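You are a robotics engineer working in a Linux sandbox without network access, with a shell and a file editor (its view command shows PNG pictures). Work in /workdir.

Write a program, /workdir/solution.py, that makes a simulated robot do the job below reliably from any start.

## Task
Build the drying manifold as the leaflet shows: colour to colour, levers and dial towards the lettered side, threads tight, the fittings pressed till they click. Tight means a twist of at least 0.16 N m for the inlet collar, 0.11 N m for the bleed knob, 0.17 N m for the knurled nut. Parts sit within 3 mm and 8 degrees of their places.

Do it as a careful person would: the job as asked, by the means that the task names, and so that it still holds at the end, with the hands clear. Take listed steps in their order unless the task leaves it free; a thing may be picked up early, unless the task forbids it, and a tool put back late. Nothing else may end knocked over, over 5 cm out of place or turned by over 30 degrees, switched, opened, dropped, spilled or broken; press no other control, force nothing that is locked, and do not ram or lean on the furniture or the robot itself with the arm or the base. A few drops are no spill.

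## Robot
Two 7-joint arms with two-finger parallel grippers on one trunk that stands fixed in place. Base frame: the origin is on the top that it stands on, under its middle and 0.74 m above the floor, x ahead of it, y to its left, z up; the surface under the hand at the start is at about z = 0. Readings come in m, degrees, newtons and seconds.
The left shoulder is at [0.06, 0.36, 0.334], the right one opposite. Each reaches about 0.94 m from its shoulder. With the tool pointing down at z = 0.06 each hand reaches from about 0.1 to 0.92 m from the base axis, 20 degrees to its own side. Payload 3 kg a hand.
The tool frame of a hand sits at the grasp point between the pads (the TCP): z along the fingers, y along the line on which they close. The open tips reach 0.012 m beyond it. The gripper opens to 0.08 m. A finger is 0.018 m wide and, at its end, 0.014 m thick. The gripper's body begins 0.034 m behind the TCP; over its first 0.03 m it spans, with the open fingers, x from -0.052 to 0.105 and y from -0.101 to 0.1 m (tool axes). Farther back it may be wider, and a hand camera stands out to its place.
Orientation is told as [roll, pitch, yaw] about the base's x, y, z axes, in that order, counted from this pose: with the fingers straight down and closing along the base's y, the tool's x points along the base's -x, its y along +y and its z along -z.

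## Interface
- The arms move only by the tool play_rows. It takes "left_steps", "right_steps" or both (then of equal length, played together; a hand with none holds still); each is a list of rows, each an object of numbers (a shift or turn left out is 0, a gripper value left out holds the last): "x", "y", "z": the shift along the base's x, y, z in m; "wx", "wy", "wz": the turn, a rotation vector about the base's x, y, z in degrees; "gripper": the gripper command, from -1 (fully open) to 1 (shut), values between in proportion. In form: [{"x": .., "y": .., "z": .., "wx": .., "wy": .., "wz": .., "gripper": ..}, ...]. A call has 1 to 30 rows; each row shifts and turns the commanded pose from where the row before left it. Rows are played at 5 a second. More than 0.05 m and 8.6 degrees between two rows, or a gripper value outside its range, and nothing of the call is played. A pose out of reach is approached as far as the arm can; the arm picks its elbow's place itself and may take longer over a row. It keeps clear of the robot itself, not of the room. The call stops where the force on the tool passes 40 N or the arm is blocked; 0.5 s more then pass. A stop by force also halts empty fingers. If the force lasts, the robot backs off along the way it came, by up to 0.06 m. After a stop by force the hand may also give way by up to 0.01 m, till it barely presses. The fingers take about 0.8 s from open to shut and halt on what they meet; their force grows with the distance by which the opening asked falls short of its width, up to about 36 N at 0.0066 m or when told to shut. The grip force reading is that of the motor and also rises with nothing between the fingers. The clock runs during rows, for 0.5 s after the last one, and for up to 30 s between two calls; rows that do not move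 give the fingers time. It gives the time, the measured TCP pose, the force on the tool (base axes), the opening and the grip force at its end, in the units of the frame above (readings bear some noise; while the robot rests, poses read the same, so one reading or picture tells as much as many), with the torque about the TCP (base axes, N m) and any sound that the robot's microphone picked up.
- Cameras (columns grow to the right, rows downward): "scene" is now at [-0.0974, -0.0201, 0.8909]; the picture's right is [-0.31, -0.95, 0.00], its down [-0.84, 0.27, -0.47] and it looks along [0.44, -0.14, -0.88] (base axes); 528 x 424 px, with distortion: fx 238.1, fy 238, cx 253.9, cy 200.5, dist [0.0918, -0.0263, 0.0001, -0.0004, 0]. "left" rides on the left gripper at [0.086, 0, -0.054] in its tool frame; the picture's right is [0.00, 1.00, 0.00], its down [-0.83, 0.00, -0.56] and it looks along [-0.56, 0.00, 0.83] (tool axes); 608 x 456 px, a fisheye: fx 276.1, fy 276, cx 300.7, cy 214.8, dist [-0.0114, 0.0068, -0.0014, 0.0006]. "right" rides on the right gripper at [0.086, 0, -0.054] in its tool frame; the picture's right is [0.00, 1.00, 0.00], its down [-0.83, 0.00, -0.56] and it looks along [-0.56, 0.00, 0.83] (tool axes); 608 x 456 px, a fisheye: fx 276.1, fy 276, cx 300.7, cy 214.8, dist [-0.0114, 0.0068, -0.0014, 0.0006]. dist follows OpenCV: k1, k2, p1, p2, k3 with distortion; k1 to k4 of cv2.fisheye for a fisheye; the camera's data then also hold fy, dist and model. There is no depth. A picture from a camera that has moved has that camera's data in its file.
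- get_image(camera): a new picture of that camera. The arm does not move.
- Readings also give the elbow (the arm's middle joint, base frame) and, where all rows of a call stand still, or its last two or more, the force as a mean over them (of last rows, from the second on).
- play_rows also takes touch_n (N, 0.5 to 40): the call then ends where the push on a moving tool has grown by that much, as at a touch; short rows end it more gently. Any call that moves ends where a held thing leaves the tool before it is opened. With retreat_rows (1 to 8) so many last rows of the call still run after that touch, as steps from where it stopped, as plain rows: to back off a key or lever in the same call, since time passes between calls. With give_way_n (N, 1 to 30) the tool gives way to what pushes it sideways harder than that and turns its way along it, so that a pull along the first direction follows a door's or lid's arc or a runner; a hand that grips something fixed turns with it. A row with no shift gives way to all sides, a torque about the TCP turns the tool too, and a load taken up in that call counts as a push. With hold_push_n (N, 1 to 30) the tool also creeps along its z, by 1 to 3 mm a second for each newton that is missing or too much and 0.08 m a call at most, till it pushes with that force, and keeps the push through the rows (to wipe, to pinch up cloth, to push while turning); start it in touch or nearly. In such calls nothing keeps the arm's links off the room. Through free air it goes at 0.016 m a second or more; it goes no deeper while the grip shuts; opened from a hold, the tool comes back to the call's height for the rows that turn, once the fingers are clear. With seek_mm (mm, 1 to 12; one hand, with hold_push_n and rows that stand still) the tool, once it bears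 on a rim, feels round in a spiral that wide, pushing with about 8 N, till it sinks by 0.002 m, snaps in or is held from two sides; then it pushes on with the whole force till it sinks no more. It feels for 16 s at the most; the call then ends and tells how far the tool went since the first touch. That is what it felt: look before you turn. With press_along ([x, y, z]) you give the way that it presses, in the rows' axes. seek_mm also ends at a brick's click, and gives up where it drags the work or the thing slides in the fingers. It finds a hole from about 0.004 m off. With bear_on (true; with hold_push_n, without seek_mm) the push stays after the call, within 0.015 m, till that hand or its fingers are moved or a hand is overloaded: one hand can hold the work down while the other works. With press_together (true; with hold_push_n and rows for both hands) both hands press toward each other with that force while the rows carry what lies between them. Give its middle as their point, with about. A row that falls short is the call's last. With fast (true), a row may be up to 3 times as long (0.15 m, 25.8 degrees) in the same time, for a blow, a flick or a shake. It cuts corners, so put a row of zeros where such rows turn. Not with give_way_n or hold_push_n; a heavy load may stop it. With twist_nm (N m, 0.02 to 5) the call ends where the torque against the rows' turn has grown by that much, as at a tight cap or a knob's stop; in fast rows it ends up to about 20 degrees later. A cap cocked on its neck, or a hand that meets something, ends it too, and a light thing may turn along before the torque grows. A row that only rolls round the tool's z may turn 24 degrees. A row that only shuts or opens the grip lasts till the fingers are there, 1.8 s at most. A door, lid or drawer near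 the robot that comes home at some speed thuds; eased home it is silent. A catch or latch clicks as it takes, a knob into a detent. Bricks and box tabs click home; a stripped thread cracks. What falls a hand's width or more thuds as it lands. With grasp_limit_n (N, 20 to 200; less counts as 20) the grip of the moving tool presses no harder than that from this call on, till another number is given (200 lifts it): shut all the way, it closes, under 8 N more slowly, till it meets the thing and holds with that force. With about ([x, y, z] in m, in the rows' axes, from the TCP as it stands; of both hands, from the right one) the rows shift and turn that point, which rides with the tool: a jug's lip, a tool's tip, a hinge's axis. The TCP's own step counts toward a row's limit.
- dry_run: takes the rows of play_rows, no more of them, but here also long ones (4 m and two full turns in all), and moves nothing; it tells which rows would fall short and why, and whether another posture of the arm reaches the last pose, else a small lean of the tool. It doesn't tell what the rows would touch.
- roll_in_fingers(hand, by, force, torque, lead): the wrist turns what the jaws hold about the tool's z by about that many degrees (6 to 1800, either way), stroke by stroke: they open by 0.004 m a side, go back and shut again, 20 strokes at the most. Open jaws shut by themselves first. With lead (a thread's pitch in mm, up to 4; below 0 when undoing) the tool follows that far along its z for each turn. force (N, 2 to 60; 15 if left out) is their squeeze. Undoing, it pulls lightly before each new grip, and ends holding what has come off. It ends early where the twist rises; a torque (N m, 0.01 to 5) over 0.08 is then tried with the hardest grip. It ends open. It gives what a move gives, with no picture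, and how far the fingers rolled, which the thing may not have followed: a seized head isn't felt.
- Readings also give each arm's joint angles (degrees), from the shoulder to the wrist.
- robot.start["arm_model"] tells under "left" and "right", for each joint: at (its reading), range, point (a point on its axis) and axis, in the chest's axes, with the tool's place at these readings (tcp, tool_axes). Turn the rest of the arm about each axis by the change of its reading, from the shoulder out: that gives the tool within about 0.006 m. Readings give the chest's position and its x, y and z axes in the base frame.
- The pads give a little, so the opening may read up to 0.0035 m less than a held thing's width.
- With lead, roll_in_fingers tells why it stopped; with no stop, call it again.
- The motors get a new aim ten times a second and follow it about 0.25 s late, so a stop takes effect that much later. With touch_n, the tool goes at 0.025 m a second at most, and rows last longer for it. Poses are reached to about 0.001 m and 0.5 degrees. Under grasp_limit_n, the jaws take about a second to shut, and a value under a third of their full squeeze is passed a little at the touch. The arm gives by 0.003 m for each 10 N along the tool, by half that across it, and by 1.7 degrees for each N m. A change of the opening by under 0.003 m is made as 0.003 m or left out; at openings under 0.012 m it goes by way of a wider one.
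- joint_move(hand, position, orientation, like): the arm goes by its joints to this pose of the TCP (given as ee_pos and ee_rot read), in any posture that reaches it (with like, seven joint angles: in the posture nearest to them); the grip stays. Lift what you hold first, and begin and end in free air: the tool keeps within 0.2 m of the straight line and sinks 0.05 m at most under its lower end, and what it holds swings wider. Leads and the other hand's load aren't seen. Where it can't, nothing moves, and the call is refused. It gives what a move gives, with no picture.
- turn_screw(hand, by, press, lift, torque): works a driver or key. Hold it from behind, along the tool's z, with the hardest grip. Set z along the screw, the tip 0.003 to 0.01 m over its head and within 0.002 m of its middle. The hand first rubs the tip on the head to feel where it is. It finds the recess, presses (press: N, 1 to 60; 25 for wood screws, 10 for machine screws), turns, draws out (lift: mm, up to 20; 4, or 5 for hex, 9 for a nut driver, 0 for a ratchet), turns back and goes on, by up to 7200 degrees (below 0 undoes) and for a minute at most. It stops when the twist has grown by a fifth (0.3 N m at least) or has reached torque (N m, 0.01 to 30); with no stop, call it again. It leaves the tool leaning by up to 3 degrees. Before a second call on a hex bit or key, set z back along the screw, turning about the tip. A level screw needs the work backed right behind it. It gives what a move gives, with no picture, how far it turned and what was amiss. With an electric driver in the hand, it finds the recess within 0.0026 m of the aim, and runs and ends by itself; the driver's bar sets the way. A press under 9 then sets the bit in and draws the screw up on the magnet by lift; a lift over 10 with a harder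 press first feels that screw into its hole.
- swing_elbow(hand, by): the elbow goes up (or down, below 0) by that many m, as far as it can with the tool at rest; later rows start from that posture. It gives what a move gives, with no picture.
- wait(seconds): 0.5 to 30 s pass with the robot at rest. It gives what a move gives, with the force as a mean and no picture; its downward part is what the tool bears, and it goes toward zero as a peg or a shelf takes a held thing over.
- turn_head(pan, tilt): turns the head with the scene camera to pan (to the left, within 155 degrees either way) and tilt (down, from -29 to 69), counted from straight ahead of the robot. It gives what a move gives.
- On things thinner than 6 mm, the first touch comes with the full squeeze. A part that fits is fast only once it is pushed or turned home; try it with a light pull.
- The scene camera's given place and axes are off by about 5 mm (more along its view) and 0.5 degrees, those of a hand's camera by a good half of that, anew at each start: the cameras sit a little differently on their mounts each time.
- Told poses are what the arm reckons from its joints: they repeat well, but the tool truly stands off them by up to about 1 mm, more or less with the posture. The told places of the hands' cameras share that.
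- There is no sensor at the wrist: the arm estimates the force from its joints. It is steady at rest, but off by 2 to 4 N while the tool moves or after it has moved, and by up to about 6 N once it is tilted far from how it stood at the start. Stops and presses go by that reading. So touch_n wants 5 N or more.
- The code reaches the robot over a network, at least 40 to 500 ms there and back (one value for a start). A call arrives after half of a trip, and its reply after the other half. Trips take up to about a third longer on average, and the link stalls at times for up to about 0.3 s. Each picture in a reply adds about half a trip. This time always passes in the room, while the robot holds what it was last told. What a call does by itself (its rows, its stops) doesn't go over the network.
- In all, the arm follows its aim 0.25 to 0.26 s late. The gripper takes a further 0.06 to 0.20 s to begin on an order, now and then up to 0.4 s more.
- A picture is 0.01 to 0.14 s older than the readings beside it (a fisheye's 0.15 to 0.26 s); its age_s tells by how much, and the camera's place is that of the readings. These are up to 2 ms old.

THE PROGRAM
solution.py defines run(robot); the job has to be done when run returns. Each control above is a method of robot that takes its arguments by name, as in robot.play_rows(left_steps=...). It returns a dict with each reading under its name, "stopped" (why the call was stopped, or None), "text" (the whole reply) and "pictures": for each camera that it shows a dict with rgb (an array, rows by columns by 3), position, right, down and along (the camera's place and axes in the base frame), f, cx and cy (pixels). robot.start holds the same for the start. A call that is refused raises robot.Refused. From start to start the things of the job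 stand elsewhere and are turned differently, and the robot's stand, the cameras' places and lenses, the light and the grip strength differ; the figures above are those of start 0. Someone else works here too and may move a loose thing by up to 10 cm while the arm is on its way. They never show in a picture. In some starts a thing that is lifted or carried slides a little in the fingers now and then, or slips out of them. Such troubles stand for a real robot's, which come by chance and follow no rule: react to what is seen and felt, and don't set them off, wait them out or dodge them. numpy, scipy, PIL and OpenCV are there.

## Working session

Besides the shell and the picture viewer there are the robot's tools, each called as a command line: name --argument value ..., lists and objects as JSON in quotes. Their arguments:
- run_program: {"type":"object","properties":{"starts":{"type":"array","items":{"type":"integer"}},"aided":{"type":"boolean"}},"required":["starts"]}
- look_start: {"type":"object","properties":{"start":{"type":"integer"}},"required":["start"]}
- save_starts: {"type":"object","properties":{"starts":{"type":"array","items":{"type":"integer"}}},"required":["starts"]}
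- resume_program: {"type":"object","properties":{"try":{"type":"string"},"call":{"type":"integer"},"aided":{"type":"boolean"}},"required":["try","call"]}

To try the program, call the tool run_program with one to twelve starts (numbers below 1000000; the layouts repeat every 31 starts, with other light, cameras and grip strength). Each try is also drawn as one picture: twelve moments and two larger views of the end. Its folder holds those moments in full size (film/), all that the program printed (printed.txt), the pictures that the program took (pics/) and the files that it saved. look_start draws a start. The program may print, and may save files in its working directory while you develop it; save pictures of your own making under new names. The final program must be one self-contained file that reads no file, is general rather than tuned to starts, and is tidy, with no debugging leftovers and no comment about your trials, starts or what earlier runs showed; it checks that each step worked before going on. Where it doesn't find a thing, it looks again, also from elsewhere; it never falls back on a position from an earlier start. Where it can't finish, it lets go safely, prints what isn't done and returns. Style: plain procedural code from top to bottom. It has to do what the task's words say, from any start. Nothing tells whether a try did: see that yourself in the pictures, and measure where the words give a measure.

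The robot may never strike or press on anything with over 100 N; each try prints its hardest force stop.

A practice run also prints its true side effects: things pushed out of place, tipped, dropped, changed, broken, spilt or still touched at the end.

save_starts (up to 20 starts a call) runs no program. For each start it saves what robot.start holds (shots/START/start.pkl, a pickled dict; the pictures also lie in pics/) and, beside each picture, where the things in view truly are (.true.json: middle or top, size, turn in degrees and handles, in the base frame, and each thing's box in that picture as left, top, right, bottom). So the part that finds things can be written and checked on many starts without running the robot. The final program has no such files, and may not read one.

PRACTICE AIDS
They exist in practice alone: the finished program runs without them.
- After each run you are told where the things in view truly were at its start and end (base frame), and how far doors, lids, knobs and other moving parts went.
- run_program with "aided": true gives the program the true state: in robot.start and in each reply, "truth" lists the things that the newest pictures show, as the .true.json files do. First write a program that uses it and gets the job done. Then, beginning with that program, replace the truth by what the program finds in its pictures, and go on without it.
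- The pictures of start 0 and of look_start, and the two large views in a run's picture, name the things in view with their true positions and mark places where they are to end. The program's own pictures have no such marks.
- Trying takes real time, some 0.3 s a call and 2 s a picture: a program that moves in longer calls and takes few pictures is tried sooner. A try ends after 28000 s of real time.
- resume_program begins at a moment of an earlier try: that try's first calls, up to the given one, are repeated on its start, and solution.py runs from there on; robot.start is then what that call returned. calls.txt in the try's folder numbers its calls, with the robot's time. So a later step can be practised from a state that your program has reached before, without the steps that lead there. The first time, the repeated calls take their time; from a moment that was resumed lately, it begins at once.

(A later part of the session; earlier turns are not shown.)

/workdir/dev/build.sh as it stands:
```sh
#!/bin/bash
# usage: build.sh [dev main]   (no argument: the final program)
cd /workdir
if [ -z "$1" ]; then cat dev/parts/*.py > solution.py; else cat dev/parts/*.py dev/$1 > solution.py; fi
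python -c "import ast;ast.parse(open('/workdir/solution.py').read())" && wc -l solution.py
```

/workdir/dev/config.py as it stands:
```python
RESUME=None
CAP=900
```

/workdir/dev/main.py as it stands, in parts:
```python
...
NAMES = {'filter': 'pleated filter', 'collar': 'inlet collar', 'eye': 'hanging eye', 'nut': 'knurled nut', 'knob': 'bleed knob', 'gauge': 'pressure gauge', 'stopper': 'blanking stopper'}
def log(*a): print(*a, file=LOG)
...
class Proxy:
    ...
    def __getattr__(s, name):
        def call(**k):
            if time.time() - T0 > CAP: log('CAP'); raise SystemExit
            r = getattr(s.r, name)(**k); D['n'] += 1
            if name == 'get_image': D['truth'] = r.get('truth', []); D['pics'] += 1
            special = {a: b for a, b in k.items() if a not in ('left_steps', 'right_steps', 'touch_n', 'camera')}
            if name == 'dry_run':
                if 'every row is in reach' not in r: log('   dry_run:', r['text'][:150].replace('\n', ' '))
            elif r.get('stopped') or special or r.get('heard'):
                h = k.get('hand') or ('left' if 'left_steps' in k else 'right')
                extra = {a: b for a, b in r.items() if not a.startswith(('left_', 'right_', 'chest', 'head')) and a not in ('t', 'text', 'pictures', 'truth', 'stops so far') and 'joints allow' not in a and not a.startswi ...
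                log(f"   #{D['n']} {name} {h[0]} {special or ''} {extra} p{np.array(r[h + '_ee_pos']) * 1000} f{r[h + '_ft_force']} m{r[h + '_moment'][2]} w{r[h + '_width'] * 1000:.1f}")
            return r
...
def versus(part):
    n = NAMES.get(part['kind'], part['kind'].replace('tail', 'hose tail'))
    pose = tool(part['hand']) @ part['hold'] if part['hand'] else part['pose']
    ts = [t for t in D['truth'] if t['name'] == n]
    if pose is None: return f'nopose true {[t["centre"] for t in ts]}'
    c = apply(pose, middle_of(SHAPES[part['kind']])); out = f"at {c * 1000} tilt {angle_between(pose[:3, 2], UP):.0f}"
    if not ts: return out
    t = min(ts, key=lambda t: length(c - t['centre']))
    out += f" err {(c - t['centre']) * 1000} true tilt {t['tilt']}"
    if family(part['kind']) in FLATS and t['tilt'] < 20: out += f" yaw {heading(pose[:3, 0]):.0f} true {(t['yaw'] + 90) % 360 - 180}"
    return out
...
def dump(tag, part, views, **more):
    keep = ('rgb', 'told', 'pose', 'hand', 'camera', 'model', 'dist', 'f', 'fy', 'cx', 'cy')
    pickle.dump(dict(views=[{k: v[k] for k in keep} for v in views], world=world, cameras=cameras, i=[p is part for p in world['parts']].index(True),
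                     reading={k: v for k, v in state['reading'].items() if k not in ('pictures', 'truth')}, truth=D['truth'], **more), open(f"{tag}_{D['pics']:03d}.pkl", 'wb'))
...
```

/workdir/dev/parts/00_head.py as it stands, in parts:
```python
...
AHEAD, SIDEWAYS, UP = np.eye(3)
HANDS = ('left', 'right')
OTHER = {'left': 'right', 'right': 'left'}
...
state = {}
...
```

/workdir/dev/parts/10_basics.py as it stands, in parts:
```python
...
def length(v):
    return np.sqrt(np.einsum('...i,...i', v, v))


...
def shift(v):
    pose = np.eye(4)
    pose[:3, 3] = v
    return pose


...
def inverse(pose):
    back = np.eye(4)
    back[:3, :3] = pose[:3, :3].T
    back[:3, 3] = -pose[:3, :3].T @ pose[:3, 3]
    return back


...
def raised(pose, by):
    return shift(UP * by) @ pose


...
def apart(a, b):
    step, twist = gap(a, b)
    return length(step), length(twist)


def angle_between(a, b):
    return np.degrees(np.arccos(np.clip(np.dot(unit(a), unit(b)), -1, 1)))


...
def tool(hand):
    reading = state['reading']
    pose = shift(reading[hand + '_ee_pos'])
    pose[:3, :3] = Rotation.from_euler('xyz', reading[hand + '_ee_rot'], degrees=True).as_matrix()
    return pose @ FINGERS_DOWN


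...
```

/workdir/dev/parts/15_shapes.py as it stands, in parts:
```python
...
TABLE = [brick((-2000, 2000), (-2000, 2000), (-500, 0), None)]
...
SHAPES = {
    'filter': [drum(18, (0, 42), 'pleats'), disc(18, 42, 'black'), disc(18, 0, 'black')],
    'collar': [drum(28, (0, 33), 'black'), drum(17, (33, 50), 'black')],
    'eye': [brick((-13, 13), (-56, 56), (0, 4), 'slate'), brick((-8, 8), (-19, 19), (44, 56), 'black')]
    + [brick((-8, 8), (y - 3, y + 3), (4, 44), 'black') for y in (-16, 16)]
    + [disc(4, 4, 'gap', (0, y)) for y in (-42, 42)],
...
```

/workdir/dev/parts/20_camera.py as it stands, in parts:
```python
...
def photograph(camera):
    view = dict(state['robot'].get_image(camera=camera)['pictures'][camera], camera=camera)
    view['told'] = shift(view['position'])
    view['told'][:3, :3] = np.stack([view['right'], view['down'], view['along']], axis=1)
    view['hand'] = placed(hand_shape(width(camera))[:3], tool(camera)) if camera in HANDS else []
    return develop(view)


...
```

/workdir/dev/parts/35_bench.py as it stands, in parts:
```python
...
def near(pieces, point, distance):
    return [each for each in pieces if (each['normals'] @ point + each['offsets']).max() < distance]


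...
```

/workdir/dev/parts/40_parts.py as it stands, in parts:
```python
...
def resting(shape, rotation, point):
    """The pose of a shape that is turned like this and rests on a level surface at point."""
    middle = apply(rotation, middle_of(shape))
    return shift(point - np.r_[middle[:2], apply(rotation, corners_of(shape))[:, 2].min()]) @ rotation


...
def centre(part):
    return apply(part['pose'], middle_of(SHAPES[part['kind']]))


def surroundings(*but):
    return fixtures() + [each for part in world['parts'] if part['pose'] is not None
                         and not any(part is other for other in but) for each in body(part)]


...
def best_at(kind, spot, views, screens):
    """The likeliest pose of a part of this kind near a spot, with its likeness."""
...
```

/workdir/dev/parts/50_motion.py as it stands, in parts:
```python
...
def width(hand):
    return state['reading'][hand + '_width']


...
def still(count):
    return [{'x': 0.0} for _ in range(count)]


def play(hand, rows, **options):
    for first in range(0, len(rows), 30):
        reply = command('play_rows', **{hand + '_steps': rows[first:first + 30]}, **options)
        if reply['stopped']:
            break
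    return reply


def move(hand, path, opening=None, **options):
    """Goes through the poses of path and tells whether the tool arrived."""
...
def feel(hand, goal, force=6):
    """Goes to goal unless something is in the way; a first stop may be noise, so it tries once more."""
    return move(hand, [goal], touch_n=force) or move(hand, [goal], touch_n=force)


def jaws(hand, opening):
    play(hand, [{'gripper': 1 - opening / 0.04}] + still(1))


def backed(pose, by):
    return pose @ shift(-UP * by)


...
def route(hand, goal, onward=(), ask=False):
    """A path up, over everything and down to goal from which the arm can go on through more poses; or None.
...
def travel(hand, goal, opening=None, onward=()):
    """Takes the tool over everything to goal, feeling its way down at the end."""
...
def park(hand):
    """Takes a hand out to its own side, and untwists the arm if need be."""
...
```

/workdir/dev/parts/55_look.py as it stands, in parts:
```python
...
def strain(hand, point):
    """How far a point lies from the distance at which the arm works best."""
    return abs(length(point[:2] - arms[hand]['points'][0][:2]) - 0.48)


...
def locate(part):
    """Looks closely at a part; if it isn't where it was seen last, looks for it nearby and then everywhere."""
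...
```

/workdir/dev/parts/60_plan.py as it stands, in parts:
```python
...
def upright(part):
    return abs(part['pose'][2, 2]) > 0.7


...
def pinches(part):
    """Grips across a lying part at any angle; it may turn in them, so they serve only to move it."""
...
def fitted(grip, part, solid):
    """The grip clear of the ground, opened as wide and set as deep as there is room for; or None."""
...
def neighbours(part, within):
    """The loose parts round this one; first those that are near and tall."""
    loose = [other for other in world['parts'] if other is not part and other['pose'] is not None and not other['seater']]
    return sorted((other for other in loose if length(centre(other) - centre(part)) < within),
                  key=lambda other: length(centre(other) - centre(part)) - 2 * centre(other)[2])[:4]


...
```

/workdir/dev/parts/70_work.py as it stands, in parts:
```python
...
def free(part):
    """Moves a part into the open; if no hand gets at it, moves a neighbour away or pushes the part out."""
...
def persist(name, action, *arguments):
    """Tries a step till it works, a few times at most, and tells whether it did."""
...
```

View /tmp/a.png

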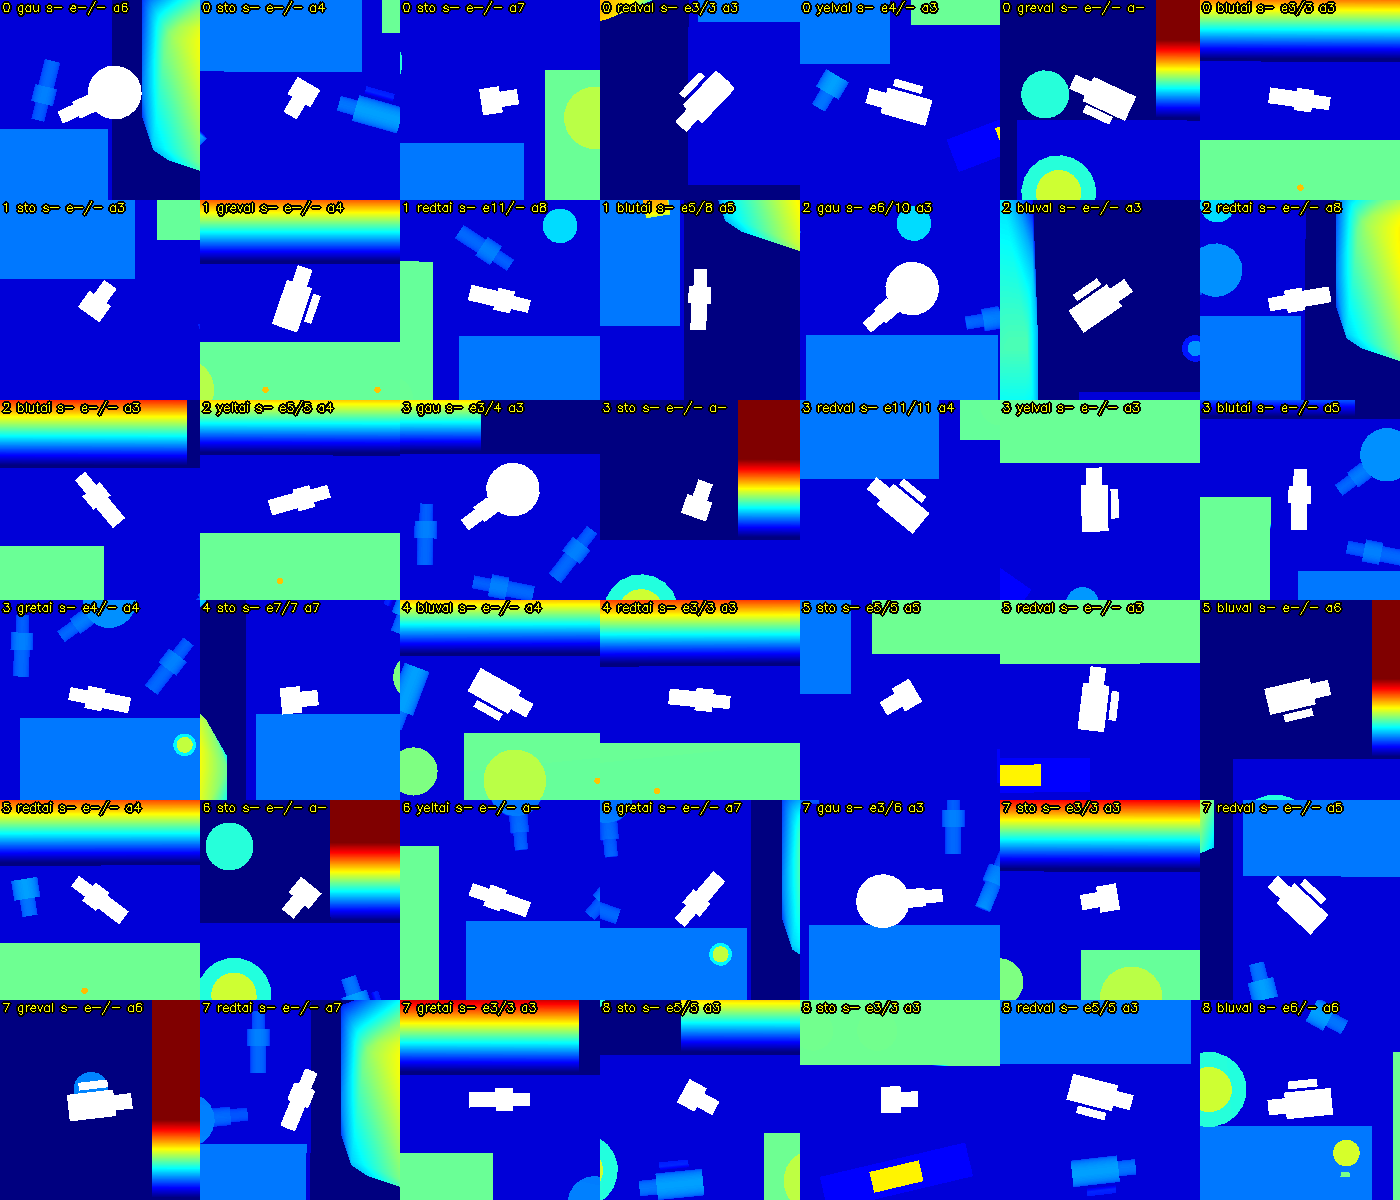

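View /tmp/b.png

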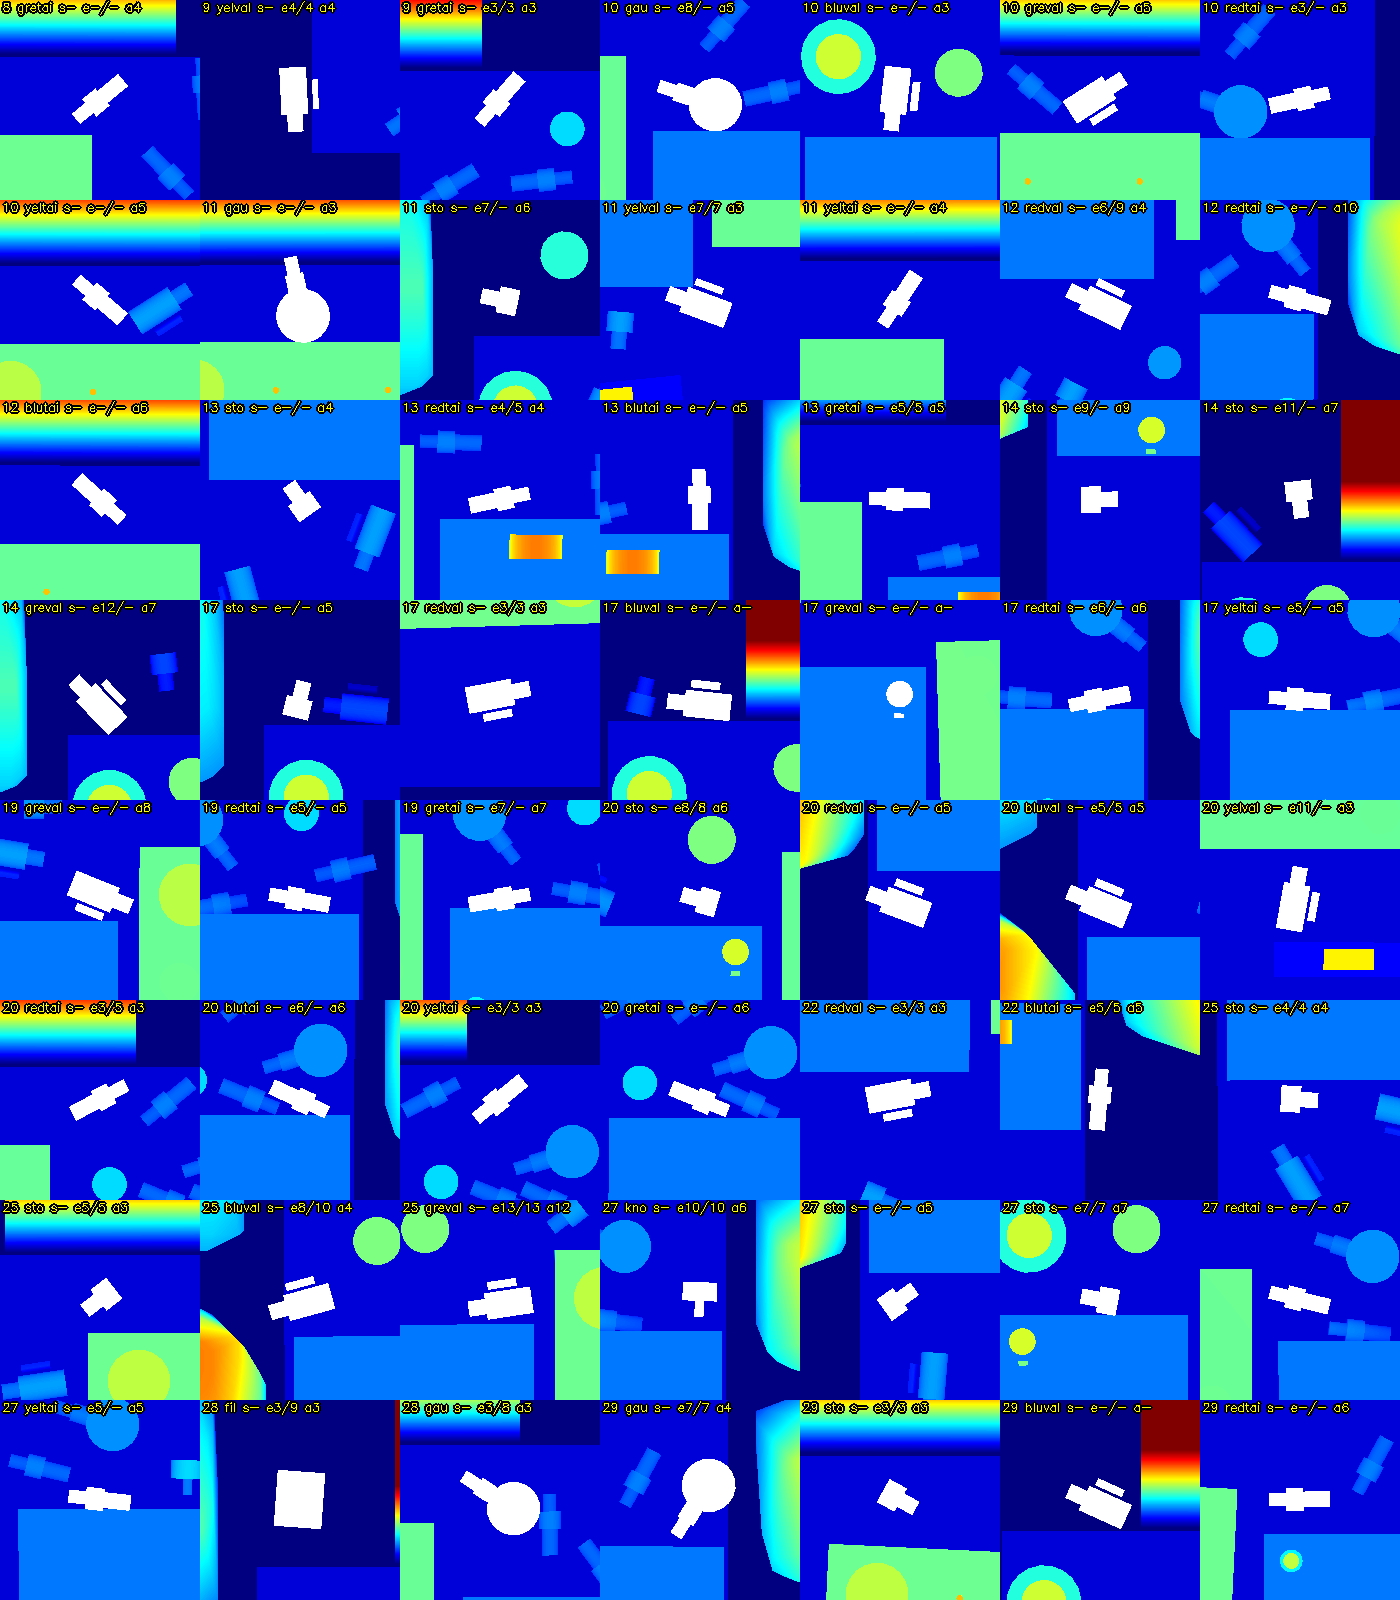

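```bash
cd /workdir
cat > dev/exp_body.py <<'E'
def body_(k, P, robot):
    i = {3: 9, 8: 11, 11: 11, 12: 9, 9: 9, 4: 11, 0: 14, 2: 14, 5: 14, 1: 14, 14: 7, 10: 6}[k]; p = P[i]
    rng = np.random.default_rng(k); out = []
    if k == 14: p = min((P[7], P[8]), key=lambda q: centre(q)[0])
    persist('a', locate, p)
    def bring():
        locate(p); free(p); locate(p)
    for _ in range(4):
        persist('b', bring)
        if length(centre(p)[:2] - (0.26, 0)) < 0.13 and not neighbours(p, 0.045): break
    home = centre(p); hand = min(HANDS, key=lambda h: strain(h, home)); park(OTHER[hand]); shape = SHAPES[p['kind']]
    while time.time() - T0 < CAP - 40:
      try:
        if length(centre(p) - home) > 0.05 or upright(p): bring(); home = centre(p); park(OTHER[hand]); continue
        solid = near(surroundings(p), centre(p), 0.25) + TABLE
        grips = [g for g in pinches(p) if abs((p['pose'] @ g['pose'])[2, 2]) > 0.99]; rng.shuffle(grips)
        mid = shape[0]['corners'].mean(axis=0)
        for g in grips:
            off = (inverse(g['pose']) @ np.r_[mid, 1])[0]
            if abs(off) > 0.017 or rng.random() < abs(off) / 0.024: continue
            g = fitted(g, p, solid)
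            if g and apart(tool(hand), p['pose'] @ g['pose'])[1] < 100 and route(hand, backed(p['pose'] @ g['pose'], 0.05), [p['pose'] @ g['pose']]): break
        else:
            park(hand); bring(); continue
        goal = p['pose'] @ g['pose']; pose0 = p['pose']
        if apart(tool(hand), goal)[0] > 0.12: travel(hand, backed(goal, 0.05), g['opening'])
        else: move(hand, [backed(goal, 0.05)], g['opening'])
        move(hand, [backed(goal, 0.025)]); feel(hand, goal); t0 = tool(hand)
        jaws(hand, 0); w = [width(hand)]; f = state['reading'][hand + '_ft_force']
        play(hand, [{'z': 0.002}] * 3 + still(2)); w.append(width(hand))
        play(hand, still(5)); w.append(width(hand))
        if w[-1] > 0.003:
            play(hand, [{'z': 0.01}, {'x': 0.02}, {'x': -0.04, 'wz': 8}, {'x': 0.02, 'y': 0.03, 'wz': -8}, {'y': -0.03}] + still(10)); w.append(width(hand))
        step = (home - centre(p)) * (1, 1, 0) if w[-1] > 0.003 else 0 * UP
        move(hand, [shift(step) @ raised(goal, 0.008), shift(step) @ raised(goal, 0.001)])
        play(hand, [{'gripper': 1 - min(max(w[-1] + 0.012, 0.03), 0.08) / 0.04}, {'z': 0.03}, {'z': 0.03, 'gripper': -1}] + still(2))
        view = photograph(hand); n = NAMES.get(p['kind'], p['kind'].replace('tail', 'hose tail'))
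        ts = [t for t in D['truth'] if t['name'] == n]
        spot = min((np.array(t['centre']) for t in ts), key=lambda c: length(c - centre(p))) if ts else centre(p) + step
        score, pose = best_at(p['kind'], spot, [view], near(surroundings(p), spot, 0.09))
        out.append(dict(kind=p['kind'], grip=g, pose=pose0, tool=t0, w=w, f=f, after=pose, step=step, score=score, spot=spot)); pickle.dump(out, open('pinch.pkl', 'wb'))
        log(f"pinch a{angle_between(g['pose'][:3, 0], UP):.0f} off{off * 1000:.0f} w{g['width'] * 1000:.0f}", np.array(w) * 1000, f"{score:.2f}", (spot - centre(p) - step) * 1000)
        if score > 0.4: p['pose'] = pose
        else: p.update(pose=resting(shape, shift(-pose0[:3, 3]) @ pose0, spot * (1, 1, 0) + UP * 0.009)); locate(p); park(OTHER[hand])
      except Setback as e:
        log('!!', e); persist('r', recover); persist('l', locate, p); park(OTHER[hand])
body_(k, P, robot)
E
echo "RESUME=None
CAP=1100" > dev/config.py; dev/build.sh exp1.py
```

```text
1702 solution.py
```

run_program --starts '[3,8,11,12,9,0,2,5,14,10]' --aided true

```text
start 3: the program crashed; ended at 203 s after 107 calls; force stops 0; side effects: mf valve red is still touched; picture: runs/018_start3/film.png
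truly, at the start (base frame, m): manifold block middle [0.405, -0.18, 0.04], turned -90.0 degrees; pleated filter middle [0.45, 0.03, 0.03], turned 149.0 degrees; hanging eye middle [0.267, -0.129, 0.037], turned 55.0 degrees; inlet collar middle [0.473, 0.105, 0.034], turned -90.0 degrees; knurled nut middle [0.235, -0.221, 0.019], turned -174.0 degrees; knurled nut middle [0.195, -0.136, 0.019], turned -118.0 degrees; bleed knob middle [0.338, -0.474, 0.026], turned -90.0 degrees; pressure gauge middle [0.493, -0.407, 0.018], turned 36.0 degrees; blanking stopper middle [0.237, 0.122, 0.019], turned 151.0 degrees; blanking stopper middle [0.557, 0.062, 0.01], turned 72.0 degrees; red valve middle [0.295, 0.015, 0.017], turned -39.0 degrees; blue valve middle [0.389, 0.11, 0.036], turned -90.0 degrees; yellow valve middle [0.313, -0.233, 0.017], turned -89.0 degrees; green valve middle [0.389, 0.006, 0.036], turned -90.0 degrees; red hose tail middle [0.393, -0.474, 0.035], turned -90.0 degrees; blue hose tail middle [0.468, -0.352, 0.018], turned 160.0 degrees
truly, at the end (base frame, m): manifold block middle [0.405, -0.18, 0.04], turned -90.0 degrees; pleated filter middle [0.45, 0.03, 0.03], turned 149.0 degrees; hanging eye middle [0.267, -0.129, 0.037], turned 55.0 degrees; inlet collar middle [0.473, 0.105, 0.034], turned -90.0 degrees; knurled nut middle [0.235, -0.221, 0.019], turned -174.0 degrees; knurled nut middle [0.195, -0.136, 0.019], turned -118.0 degrees; bleed knob middle [0.338, -0.474, 0.026], turned -90.0 degrees; pressure gauge middle [0.494, -0.407, 0.018], turned 36.0 degrees; blanking stopper middle [0.237, 0.121, 0.019], turned -126.0 degrees; blanking stopper middle [0.557, 0.062, 0.01], turned 72.0 degrees; red valve middle [0.301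, -0.713, 0.049], turned -107.0 degrees; blue valve middle [0.389, 0.11, 0.036], turned -90.0 degrees; yellow valve middle [0.314, -0.233, 0.017], turned -89.0 degrees; green valve middle [0.389, 0.006, 0.036], turned -90.0 degrees; red hose tail middle [0.393, -0.474, 0.035], turned -90.0 degrees; blue hose tail middle [0.468, -0.348, 0.018], turned 89.0 degrees
b: it left the fingers
b: no place to put it down
b: no place to put it down
b: no place to put it down
b: no place to put it down
b: no place to put it down
b: no place to put it down
Traceback (most recent call last):
  File "solution.py", line 1699, in run
    exec(open('/workdir/dev/exp_body.py').read(), globals(), dict(k=k, P=world['parts'], robot=robot))
    ~~~~^^^^^^^^^^^^^^^^^^^^^^^^^^^^^^^^^^^^^^^^^^^^^^^^^^^^^^^^^^^^^^^^^^^^^^^^^^^^^^^^^^^^^^^^^^^^^^
  File "<string>", line 47, in <module>
  File "<string>", line 10, in body_
  File "solution.py", line 656, in centre
    return apply(part['pose'], middle_of(SHAPES[part['kind']]))
  File "solution.py", line 68, in apply
    return np.asarray(points, float) @ pose[:3, :3].T + pose[:3, 3]
                                       ~~~~^^^^^^^^
TypeError: 'NoneType' object is not subscriptable

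start 8: the program ran to its end; ended at 1741 s after 775 calls; force stops 0; side effects: kids pile was pushed out of place; kids top0 was pushed out of place; picture: runs/018_start8/film.png
truly, at the start (base frame, m): manifold block middle [0.405, -0.18, 0.04], turned -90.0 degrees; pleated filter middle [0.578, 0.106, 0.021], turned 57.0 degrees; hanging eye middle [0.258, -0.122, 0.037], turned -77.0 degrees; inlet collar middle [0.441, 0.108, 0.034], turned -7.0 degrees; knurled nut middle [0.122, -0.215, 0.01], turned 137.0 degrees; knurled nut middle [0.216, -0.361, 0.019], turned -2.0 degrees; bleed knob middle [0.338, -0.474, 0.026], turned -90.0 degrees; pressure gauge middle [0.457, -0.447, 0.018], turned -145.0 degrees; blanking stopper middle [0.315, -0.124, 0.019], turned -91.0 degrees; blanking stopper middle [0.494, 0.019, 0.019], turned -124.0 degrees; red valve middle [0.285, 0.054, 0.017], turned 165.0 degrees; blue valve middle [0.433, 0.04, 0.017], turned 6.0 degrees; yellow valve middle [0.229, 0.051, 0.017], turned -174.0 degrees; green valve middle [0.389, 0.006, 0.036], turned -90.0 degrees; red hose tail middle [0.441, -0.388, 0.018], turned 87.0 degrees; blue hose tail middle [0.338, -0.37, 0.035], turned -90.0 degrees
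truly, at the end (base frame, m): manifold block middle [0.514, 0.025, 0.04], turned -105.0 degrees; pleated filter middle [0.68, 0.112, 0.021], turned -178.0 degrees; hanging eye middle [0.378, 0.113, 0.037], turned -91.0 degrees; inlet collar middle [0.688, 0.277, 0.034], turned 13.0 degrees; knurled nut middle [0.122, -0.215, 0.01], turned 137.0 degrees; knurled nut middle [0.284, -0.105, 0.019], turned -17.0 degrees; bleed knob middle [0.375, -0.243, 0.026], turned -104.0 degrees; pressure gauge middle [0.496, -0.246, 0.018], turned -160.0 degrees; blanking stopper middle [0.447, 0.122, 0.019], turned -18.0 degrees; blanking stopper middle [0.625, 0.206, 0.019], turned 141.0 degrees; red valve middle [0.443, 0.283, 0.017], turned 142.0 degrees; blue valve middle [0.596, 0.228, 0.017], turned -13.0 degrees; yellow valve middle [0.429, 0.24, 0.017], turned -154.0 degrees; green valve middle [0.567, 0.246, 0.033], turned 113.0 degrees; red hose tail middle [0.527, -0.18, 0.018], turned 96.0 degrees; blue hose tail middle [0.4, -0.142, 0.035], turned -104.0 degrees

start 11: the program ran to its end; ended at 1874 s after 1094 calls; force stops 0; side effects: none; picture: runs/018_start11/film.png
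truly, at the start (base frame, m): manifold block middle [0.405, -0.18, 0.04], turned -90.0 degrees; pleated filter middle [0.59, 0.068, 0.021], turned -91.0 degrees; hanging eye middle [0.227, 0.049, 0.037], turned -84.0 degrees; inlet collar middle [0.473, 0.105, 0.034], turned -90.0 degrees; knurled nut middle [0.166, -0.153, 0.01], turned -18.0 degrees; knurled nut middle [0.21, -0.069, 0.019], turned -21.0 degrees; bleed knob middle [0.448, -0.479, 0.022], turned 155.0 degrees; pressure gauge middle [0.503, -0.146, 0.018], turned -77.0 degrees; blanking stopper middle [0.279, 0.041, 0.019], turned -171.0 degrees; blanking stopper middle [0.555, 0.117, 0.01], turned 78.0 degrees; red valve middle [0.285, 0.082, 0.017], turned 6.0 degrees; blue valve middle [0.389, 0.11, 0.036], turned -90.0 degrees; yellow valve middle [0.302, -0.02, 0.018], turned -19.0 degrees; green valve middle [0.473, 0.039, 0.017], turned -113.0 degrees; red hose tail middle [0.393, -0.474, 0.035], turned -90.0 degrees; blue hose tail middle [0.338, -0.37, 0.035], turned -90.0 degrees
truly, at the end (base frame, m): manifold block middle [0.405, -0.18, 0.04], turned -90.0 degrees; pleated filter middle [0.59, 0.068, 0.021], turned -91.0 degrees; hanging eye middle [0.227, 0.049, 0.037], turned -84.0 degrees; inlet collar middle [0.473, 0.105, 0.034], turned -90.0 degrees; knurled nut middle [0.166, -0.153, 0.01], turned -18.0 degrees; knurled nut middle [0.21, -0.069, 0.019], turned -21.0 degrees; bleed knob middle [0.448, -0.479, 0.022], turned 156.0 degrees; pressure gauge middle [0.503, -0.146, 0.018], turned -77.0 degrees; blanking stopper middle [0.279, 0.039, 0.019], turned -95.0 degrees; red valve middle [0.285, 0.082, 0.017], turned 6.0 degrees; blue valve middle [0.389, 0.11, 0.036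], turned -90.0 degrees; yellow valve middle [0.276, -0.045, 0.017], turned 60.0 degrees; green valve middle [0.473, 0.039, 0.017], turned -113.0 degrees; red hose tail middle [0.393, -0.474, 0.035], turned -90.0 degrees; blue hose tail middle [0.338, -0.37, 0.035], turned -90.0 degrees; yellow hose tail middle [0.496, -0.3, 0.018], turned -123.0 degrees

start 12: the program ran to its end; ended at 1641 s after 968 calls; force stops 0; side effects: none; picture: runs/018_start12/film.png
truly, at the start (base frame, m): manifold block middle [0.405, -0.18, 0.04], turned -90.0 degrees; pleated filter middle [0.478, 0.025, 0.03], turned -90.0 degrees; hanging eye middle [0.274, -0.137, 0.037], turned 131.0 degrees; inlet collar middle [0.604, 0.102, 0.025], turned -176.0 degrees; knurled nut middle [0.248, -0.023, 0.019], turned 18.0 degrees; knurled nut middle [0.243, -0.327, 0.019], turned 82.0 degrees; bleed knob middle [0.338, -0.474, 0.026], turned -90.0 degrees; pressure gauge middle [0.47, -0.467, 0.018], turned 128.0 degrees; blanking stopper middle [0.221, 0.05, 0.019], turned -117.0 degrees; blanking stopper middle [0.393, 0.058, 0.026], turned -90.0 degrees; red valve middle [0.296, 0.026, 0.017], turned -26.0 degrees; blue valve middle [0.389, 0.11, 0.036], turned -90.0 degrees; yellow valve middle [0.221, 0.092, 0.017], turned -122.0 degrees; green valve middle [0.389, 0.006, 0.036], turned -90.0 degrees; red hose tail middle [0.425, -0.482, 0.017], turned 164.0 degrees; blue hose tail middle [0.502, -0.255, 0.017], turned 137.0 degrees
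truly, at the end (base frame, m): manifold block middle [0.409, -0.18, 0.04], turned -91.0 degrees; pleated filter middle [0.479, 0.025, 0.03], turned -90.0 degrees; hanging eye middle [0.273, -0.137, 0.037], turned 130.0 degrees; inlet collar middle [0.604, 0.102, 0.025], turned -176.0 degrees; knurled nut middle [0.247, -0.017, 0.019], turned 40.0 degrees; knurled nut middle [0.244, -0.327, 0.019], turned 82.0 degrees; bleed knob middle [0.338, -0.474, 0.026], turned -90.0 degrees; pressure gauge middle [0.47, -0.467, 0.018], turned 128.0 degrees; blanking stopper middle [0.222, 0.05, 0.019], turned -117.0 degrees; blanking stopper middle [0.394, 0.058, 0.026], turned -90.0 degrees; red valve middle [0.297, -0.059, 0.017], turned 120.0 degrees; blue valve middle [0.39, 0.11, 0.036], turned -90.0 degrees; yellow valve middle [0.222, 0.092, 0.017], turned -122.0 degrees; green valve middle [0.39, 0.006, 0.036], turned -90.0 degrees; red hose tail middle [0.425, -0.482, 0.018], turned 164.0 degrees; blue hose tail middle [0.503, -0.254, 0.018], turned 137.0 degrees
b: the fingers did not close on it
b: it left the fingers

start 9: the program ran to its end; ended at 1824 s after 950 calls; force stops 0; side effects: none; picture: runs/018_start9/film.png
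truly, at the start (base frame, m): manifold block middle [0.405, -0.18, 0.04], turned -90.0 degrees; pleated filter middle [0.478, 0.025, 0.03], turned -90.0 degrees; hanging eye middle [0.27, -0.16, 0.037], turned 58.0 degrees; inlet collar middle [0.473, 0.105, 0.034], turned -90.0 degrees; knurled nut middle [0.223, -0.257, 0.019], turned -29.0 degrees; knurled nut middle [0.141, -0.196, 0.01], turned -178.0 degrees; bleed knob middle [0.484, -0.457, 0.022], turned -163.0 degrees; pressure gauge middle [0.393, -0.422, 0.045], turned -90.0 degrees; blanking stopper middle [0.214, 0.067, 0.019], turned 35.0 degrees; blanking stopper middle [0.393, 0.058, 0.026], turned -90.0 degrees; red valve middle [0.277, -0.08, 0.017], turned -24.0 degrees; blue valve middle [0.389, 0.11, 0.036], turned -90.0 degrees; yellow valve middle [0.229, 0.154, 0.008], turned 92.0 degrees; green valve middle [0.506, -0.123, 0.017], turned 86.0 degrees; red hose tail middle [0.445, -0.437, 0.017], turned -174.0 degrees; blue hose tail middle [0.441, -0.369, 0.017], turned -149.0 degrees
truly, at the end (base frame, m): manifold block middle [0.405, -0.18, 0.04], turned -90.0 degrees; pleated filter middle [0.478, 0.025, 0.03], turned -90.0 degrees; hanging eye middle [0.27, -0.16, 0.037], turned 58.0 degrees; inlet collar middle [0.473, 0.105, 0.034], turned -90.0 degrees; knurled nut middle [0.223, -0.257, 0.019], turned -29.0 degrees; knurled nut middle [0.141, -0.196, 0.01], turned -178.0 degrees; bleed knob middle [0.484, -0.457, 0.022], turned -164.0 degrees; pressure gauge middle [0.393, -0.422, 0.045], turned -90.0 degrees; blanking stopper middle [0.214, 0.067, 0.019], turned 35.0 degrees; blanking stopper middle [0.393, 0.058, 0.026], turned -90.0 degrees; red valve middle [0.259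, 0.0, 0.017], turned 132.0 degrees; blue valve middle [0.389, 0.11, 0.036], turned -90.0 degrees; yellow valve middle [0.229, 0.154, 0.008], turned 92.0 degrees; green valve middle [0.507, -0.123, 0.017], turned 87.0 degrees; red hose tail middle [0.445, -0.437, 0.018], turned -174.0 degrees; blue hose tail middle [0.441, -0.369, 0.018], turned -149.0 degrees

start 0: the program ran to its end; ended at 1577 s after 733 calls; force stops 0; side effects: none; picture: runs/018_start0/film.png
truly, at the start (base frame, m): manifold block middle [0.405, -0.18, 0.04], turned -90.0 degrees; pleated filter middle [0.548, 0.116, 0.021], turned -157.0 degrees; hanging eye middle [0.263, -0.113, 0.037], turned -69.0 degrees; inlet collar middle [0.473, 0.105, 0.034], turned -90.0 degrees; knurled nut middle [0.173, -0.135, 0.013], turned -90.0 degrees; knurled nut middle [0.221, -0.283, 0.019], turned 31.0 degrees; bleed knob middle [0.338, -0.474, 0.026], turned -90.0 degrees; pressure gauge middle [0.435, -0.488, 0.018], turned 25.0 degrees; blanking stopper middle [0.29, 0.033, 0.019], turned -121.0 degrees; blanking stopper middle [0.446, 0.006, 0.019], turned 9.0 degrees; red valve middle [0.254, 0.128, 0.017], turned 49.0 degrees; blue valve middle [0.389, 0.11, 0.036], turned -90.0 degrees; yellow valve middle [0.285, -0.021, 0.017], turned -15.0 degrees; green valve middle [0.544, 0.075, 0.012], turned 155.0 degrees; red hose tail middle [0.467, -0.366, 0.017], turned 93.0 degrees; blue hose tail middle [0.499, -0.214, 0.017], turned 173.0 degrees
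truly, at the end (base frame, m): manifold block middle [0.405, -0.18, 0.04], turned -90.0 degrees; pleated filter middle [0.548, 0.116, 0.021], turned -157.0 degrees; hanging eye middle [0.263, -0.113, 0.037], turned -69.0 degrees; inlet collar middle [0.473, 0.105, 0.034], turned -90.0 degrees; knurled nut middle [0.173, -0.135, 0.013], turned -90.0 degrees; knurled nut middle [0.221, -0.283, 0.019], turned 31.0 degrees; bleed knob middle [0.338, -0.474, 0.026], turned -90.0 degrees; pressure gauge middle [0.435, -0.488, 0.018], turned 25.0 degrees; blanking stopper middle [0.289, 0.031, 0.019], turned -121.0 degrees; blanking stopper middle [0.446, 0.006, 0.019], turned 9.0 degrees; red valve middle [0.254, 0.128, 0.017], turned 49.0 degrees; blue valve middle [0.389, 0.11, 0.036], turned -90.0 degrees; yellow valve middle [0.285, -0.021, 0.017], turned -15.0 degrees; green valve middle [0.544, 0.075, 0.012], turned 156.0 degrees; red hose tail middle [0.467, -0.366, 0.018], turned 93.0 degrees; yellow hose tail middle [0.436, -0.388, 0.018], turned 88.0 degrees
r: no place to put it down
r: no place to put it down
r: no place to put it down
r: no place to put it down
r: no place to put it down
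r: no place to put it down
r: no place to put it down
l: not found
l: not found

start 2: the program ran to its end; ended at 1704 s after 756 calls; force stops 0; side effects: none; picture: runs/018_start2/film.png
truly, at the start (base frame, m): manifold block middle [0.405, -0.18, 0.04], turned -90.0 degrees; pleated filter middle [0.477, 0.013, 0.03], turned -128.0 degrees; hanging eye middle [0.258, -0.18, 0.037], turned -90.0 degrees; inlet collar middle [0.473, 0.105, 0.034], turned -90.0 degrees; knurled nut middle [0.213, -0.139, 0.019], turned 103.0 degrees; knurled nut middle [0.115, -0.171, 0.01], turned -141.0 degrees; bleed knob middle [0.497, -0.431, 0.022], turned 111.0 degrees; pressure gauge middle [0.44, -0.42, 0.018], turned 41.0 degrees; blanking stopper middle [0.299, -0.079, 0.019], turned -59.0 degrees; blanking stopper middle [0.56, 0.05, 0.014], turned -9.0 degrees; red valve middle [0.313, -0.196, 0.017], turned 52.0 degrees; blue valve middle [0.597, 0.121, 0.008], turned -144.0 degrees; yellow valve middle [0.226, 0.081, 0.017], turned -156.0 degrees; green valve middle [0.389, 0.006, 0.036], turned -90.0 degrees; red hose tail middle [0.426, -0.491, 0.017], turned -171.0 degrees; blue hose tail middle [0.504, -0.327, 0.017], turned 130.0 degrees
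truly, at the end (base frame, m): manifold block middle [0.405, -0.18, 0.04], turned -90.0 degrees; pleated filter middle [0.477, 0.013, 0.03], turned -128.0 degrees; hanging eye middle [0.258, -0.18, 0.037], turned -90.0 degrees; inlet collar middle [0.473, 0.105, 0.034], turned -90.0 degrees; knurled nut middle [0.213, -0.139, 0.019], turned 103.0 degrees; knurled nut middle [0.115, -0.171, 0.01], turned -141.0 degrees; bleed knob middle [0.497, -0.431, 0.022], turned 111.0 degrees; pressure gauge middle [0.44, -0.42, 0.018], turned 41.0 degrees; blanking stopper middle [0.299, -0.079, 0.019], turned -59.0 degrees; blanking stopper middle [0.56, 0.05, 0.014], turned -9.0 degrees; red valve middle [0.313, -0.196, 0.017], turned 52.0 degrees; blue valve middle [0.597, 0.121, 0.008], turned -144.0 degrees; yellow valve middle [0.193, 0.038, 0.017], turned -48.0 degrees; green valve middle [0.389, 0.006, 0.036], turned -90.0 degrees; red hose tail middle [0.426, -0.491, 0.017], turned -171.0 degrees; blue hose tail middle [0.243, 0.08, 0.018], turned -90.0 degrees
b: the fingers did not close on it
l: not found
l: not found

start 5: the program ran to its end; ended at 1872 s after 1070 calls; force stops 0; side effects: none; picture: runs/018_start5/film.png
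truly, at the start (base frame, m): manifold block middle [0.405, -0.18, 0.04], turned -90.0 degrees; pleated filter middle [0.453, 0.024, 0.03], turned 139.0 degrees; hanging eye middle [0.258, -0.18, 0.037], turned -90.0 degrees; inlet collar middle [0.473, 0.105, 0.034], turned -90.0 degrees; knurled nut middle [0.156, -0.094, 0.01], turned -105.0 degrees; knurled nut middle [0.212, -0.223, 0.019], turned 143.0 degrees; bleed knob middle [0.338, -0.474, 0.026], turned -90.0 degrees; pressure gauge middle [0.49, -0.45, 0.018], turned 104.0 degrees; blanking stopper middle [0.308, -0.051, 0.019], turned 31.0 degrees; blanking stopper middle [0.503, -0.171, 0.019], turned 99.0 degrees; red valve middle [0.314, -0.242, 0.017], turned -97.0 degrees; blue valve middle [0.58, 0.089, 0.008], turned -166.0 degrees; yellow valve middle [0.256, 0.076, 0.017], turned -157.0 degrees; green valve middle [0.389, 0.006, 0.036], turned -90.0 degrees; red hose tail middle [0.502, -0.225, 0.017], turned 143.0 degrees; blue hose tail middle [0.509, -0.358, 0.017], turned 92.0 degrees
truly, at the end (base frame, m): manifold block middle [0.405, -0.18, 0.04], turned -90.0 degrees; pleated filter middle [0.454, 0.024, 0.03], turned 139.0 degrees; hanging eye middle [0.258, -0.18, 0.037], turned -90.0 degrees; inlet collar middle [0.474, 0.105, 0.034], turned -90.0 degrees; knurled nut middle [0.156, -0.094, 0.01], turned -105.0 degrees; knurled nut middle [0.212, -0.223, 0.019], turned 143.0 degrees; bleed knob middle [0.338, -0.474, 0.026], turned -90.0 degrees; pressure gauge middle [0.49, -0.45, 0.018], turned 104.0 degrees; blanking stopper middle [0.308, -0.051, 0.019], turned 31.0 degrees; blanking stopper middle [0.503, -0.171, 0.019], turned 99.0 degrees; red valve middle [0.314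, -0.242, 0.017], turned -96.0 degrees; blue valve middle [0.58, 0.089, 0.008], turned -166.0 degrees; yellow valve middle [0.255, 0.08, 0.017], turned -150.0 degrees; green valve middle [0.39, 0.006, 0.036], turned -90.0 degrees; red hose tail middle [0.503, -0.225, 0.018], turned 143.0 degrees; blue hose tail middle [0.263, 0.0, 0.018], turned -102.0 degrees

start 14: the program ran to its end; ended at 1851 s after 895 calls; force stops 0; side effects: manifold leaflet on the floor; kids pile was pushed out of place; picture: runs/018_start14/film.png
truly, at the start (base frame, m): manifold block middle [0.405, 0.12, 0.04], turned -90.0 degrees; pleated filter middle [0.493, 0.343, 0.03], turned 15.0 degrees; hanging eye middle [0.275, 0.203, 0.037], turned 79.0 degrees; inlet collar middle [0.473, 0.405, 0.034], turned -90.0 degrees; knurled nut middle [0.109, 0.063, 0.01], turned -41.0 degrees; knurled nut middle [0.215, 0.037, 0.019], turned -41.0 degrees; bleed knob middle [0.44, -0.073, 0.022], turned -171.0 degrees; pressure gauge middle [0.488, -0.17, 0.018], turned -65.0 degrees; blanking stopper middle [0.279, 0.397, 0.019], turned -178.0 degrees; blanking stopper middle [0.574, 0.364, 0.01], turned -174.0 degrees; red valve middle [0.327, 0.358, 0.036], turned -90.0 degrees; blue valve middle [0.389, 0.41, 0.036], turned -90.0 degrees; yellow valve middle [0.327, 0.306, 0.036], turned -90.0 degrees; green valve middle [0.553, 0.415, 0.014], turned 133.0 degrees; red hose tail middle [0.393, -0.174, 0.035], turned -90.0 degrees; blue hose tail middle [0.444, -0.179, 0.017], turned -142.0 degrees
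truly, at the end (base frame, m): manifold block middle [0.515, 0.218, 0.04], turned -91.0 degrees; pleated filter middle [0.598, 0.438, 0.03], turned 15.0 degrees; hanging eye middle [0.379, 0.297, 0.037], turned 79.0 degrees; inlet collar middle [0.577, 0.5, 0.034], turned -90.0 degrees; knurled nut middle [0.109, 0.063, 0.01], turned -41.0 degrees; knurled nut middle [0.32, 0.133, 0.019], turned -41.0 degrees; bleed knob middle [0.533, 0.021, 0.022], turned -80.0 degrees; pressure gauge middle [0.593, -0.075, 0.018], turned -66.0 degrees; blanking stopper middle [0.231, 0.021, 0.01], turned -139.0 degrees; blanking stopper middle [0.277, 0.013, 0.01], turned 36.0 degrees; red valve middle [0.432, 0.453, 0.036], turned -84.0 degrees; blue valve middle [0.49, 0.501, 0.038], turned -75.0 degrees; yellow valve middle [0.433, 0.401, 0.036], turned -80.0 degrees; green valve middle [0.647, 0.435, 0.008], turned 0.0 degrees; red hose tail middle [0.499, -0.079, 0.035], turned -93.0 degrees; blue hose tail middle [0.554, -0.09, 0.018], turned -157.0 degrees

start 10: the program ran to its end; ended at 1808 s after 892 calls; force stops 1, the hardest at 40 N; side effects: none; picture: runs/018_start10/film.png
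truly, at the start (base frame, m): manifold block middle [0.405, -0.18, 0.04], turned -90.0 degrees; pleated filter middle [0.462, 0.016, 0.03], turned 31.0 degrees; hanging eye middle [0.295, -0.246, 0.037], turned -97.0 degrees; inlet collar middle [0.473, 0.105, 0.034], turned -90.0 degrees; knurled nut middle [0.228, -0.053, 0.019], turned 111.0 degrees; knurled nut middle [0.21, -0.386, 0.019], turned -115.0 degrees; bleed knob middle [0.335, -0.546, 0.013], turned -167.0 degrees; pressure gauge middle [0.438, -0.385, 0.018], turned -16.0 degrees; blanking stopper middle [0.262, 0.001, 0.019], turned 86.0 degrees; blanking stopper middle [0.545, 0.125, 0.01], turned 130.0 degrees; red valve middle [0.304, -0.002, 0.033], turned 111.0 degrees; blue valve middle [0.441, 0.059, 0.017], turned 83.0 degrees; yellow valve middle [0.274, 0.118, 0.017], turned 126.0 degrees; green valve middle [0.495, -0.184, 0.017], turned -148.0 degrees; red hose tail middle [0.442, -0.442, 0.017], turned -167.0 degrees; blue hose tail middle [0.338, -0.37, 0.035], turned -90.0 degrees
truly, at the end (base frame, m): manifold block middle [0.406, -0.18, 0.04], turned -90.0 degrees; pleated filter middle [0.463, 0.016, 0.03], turned 31.0 degrees; hanging eye middle [0.295, -0.246, 0.037], turned -97.0 degrees; knurled nut middle [0.233, -0.034, 0.019], turned 165.0 degrees; knurled nut middle [0.21, -0.386, 0.019], turned -115.0 degrees; bleed knob middle [0.335, -0.546, 0.013], turned -167.0 degrees; pressure gauge middle [0.275, -0.094, 0.018], turned -178.0 degrees; blanking stopper middle [0.263, 0.001, 0.019], turned 86.0 degrees; red valve middle [0.302, 0.023, 0.021], turned 5.0 degrees; blue valve middle [0.442, 0.059, 0.017], turned 82.0 degrees; yellow valve middle [0.274, 0.119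, 0.017], turned 127.0 degrees; green valve middle [0.495, -0.184, 0.017], turned -147.0 degrees; red hose tail middle [0.239, 0.053, 0.017], turned -129.0 degrees; blue hose tail middle [0.338, -0.37, 0.035], turned -90.0 degrees; yellow hose tail middle [0.503, -0.134, 0.018], turned 140.0 degrees; green hose tail middle [0.493, -0.404, 0.018], turned -131.0 degrees
b: the fingers did not close on it
b: the fingers did not close on it
b: the fingers did not close on it
```

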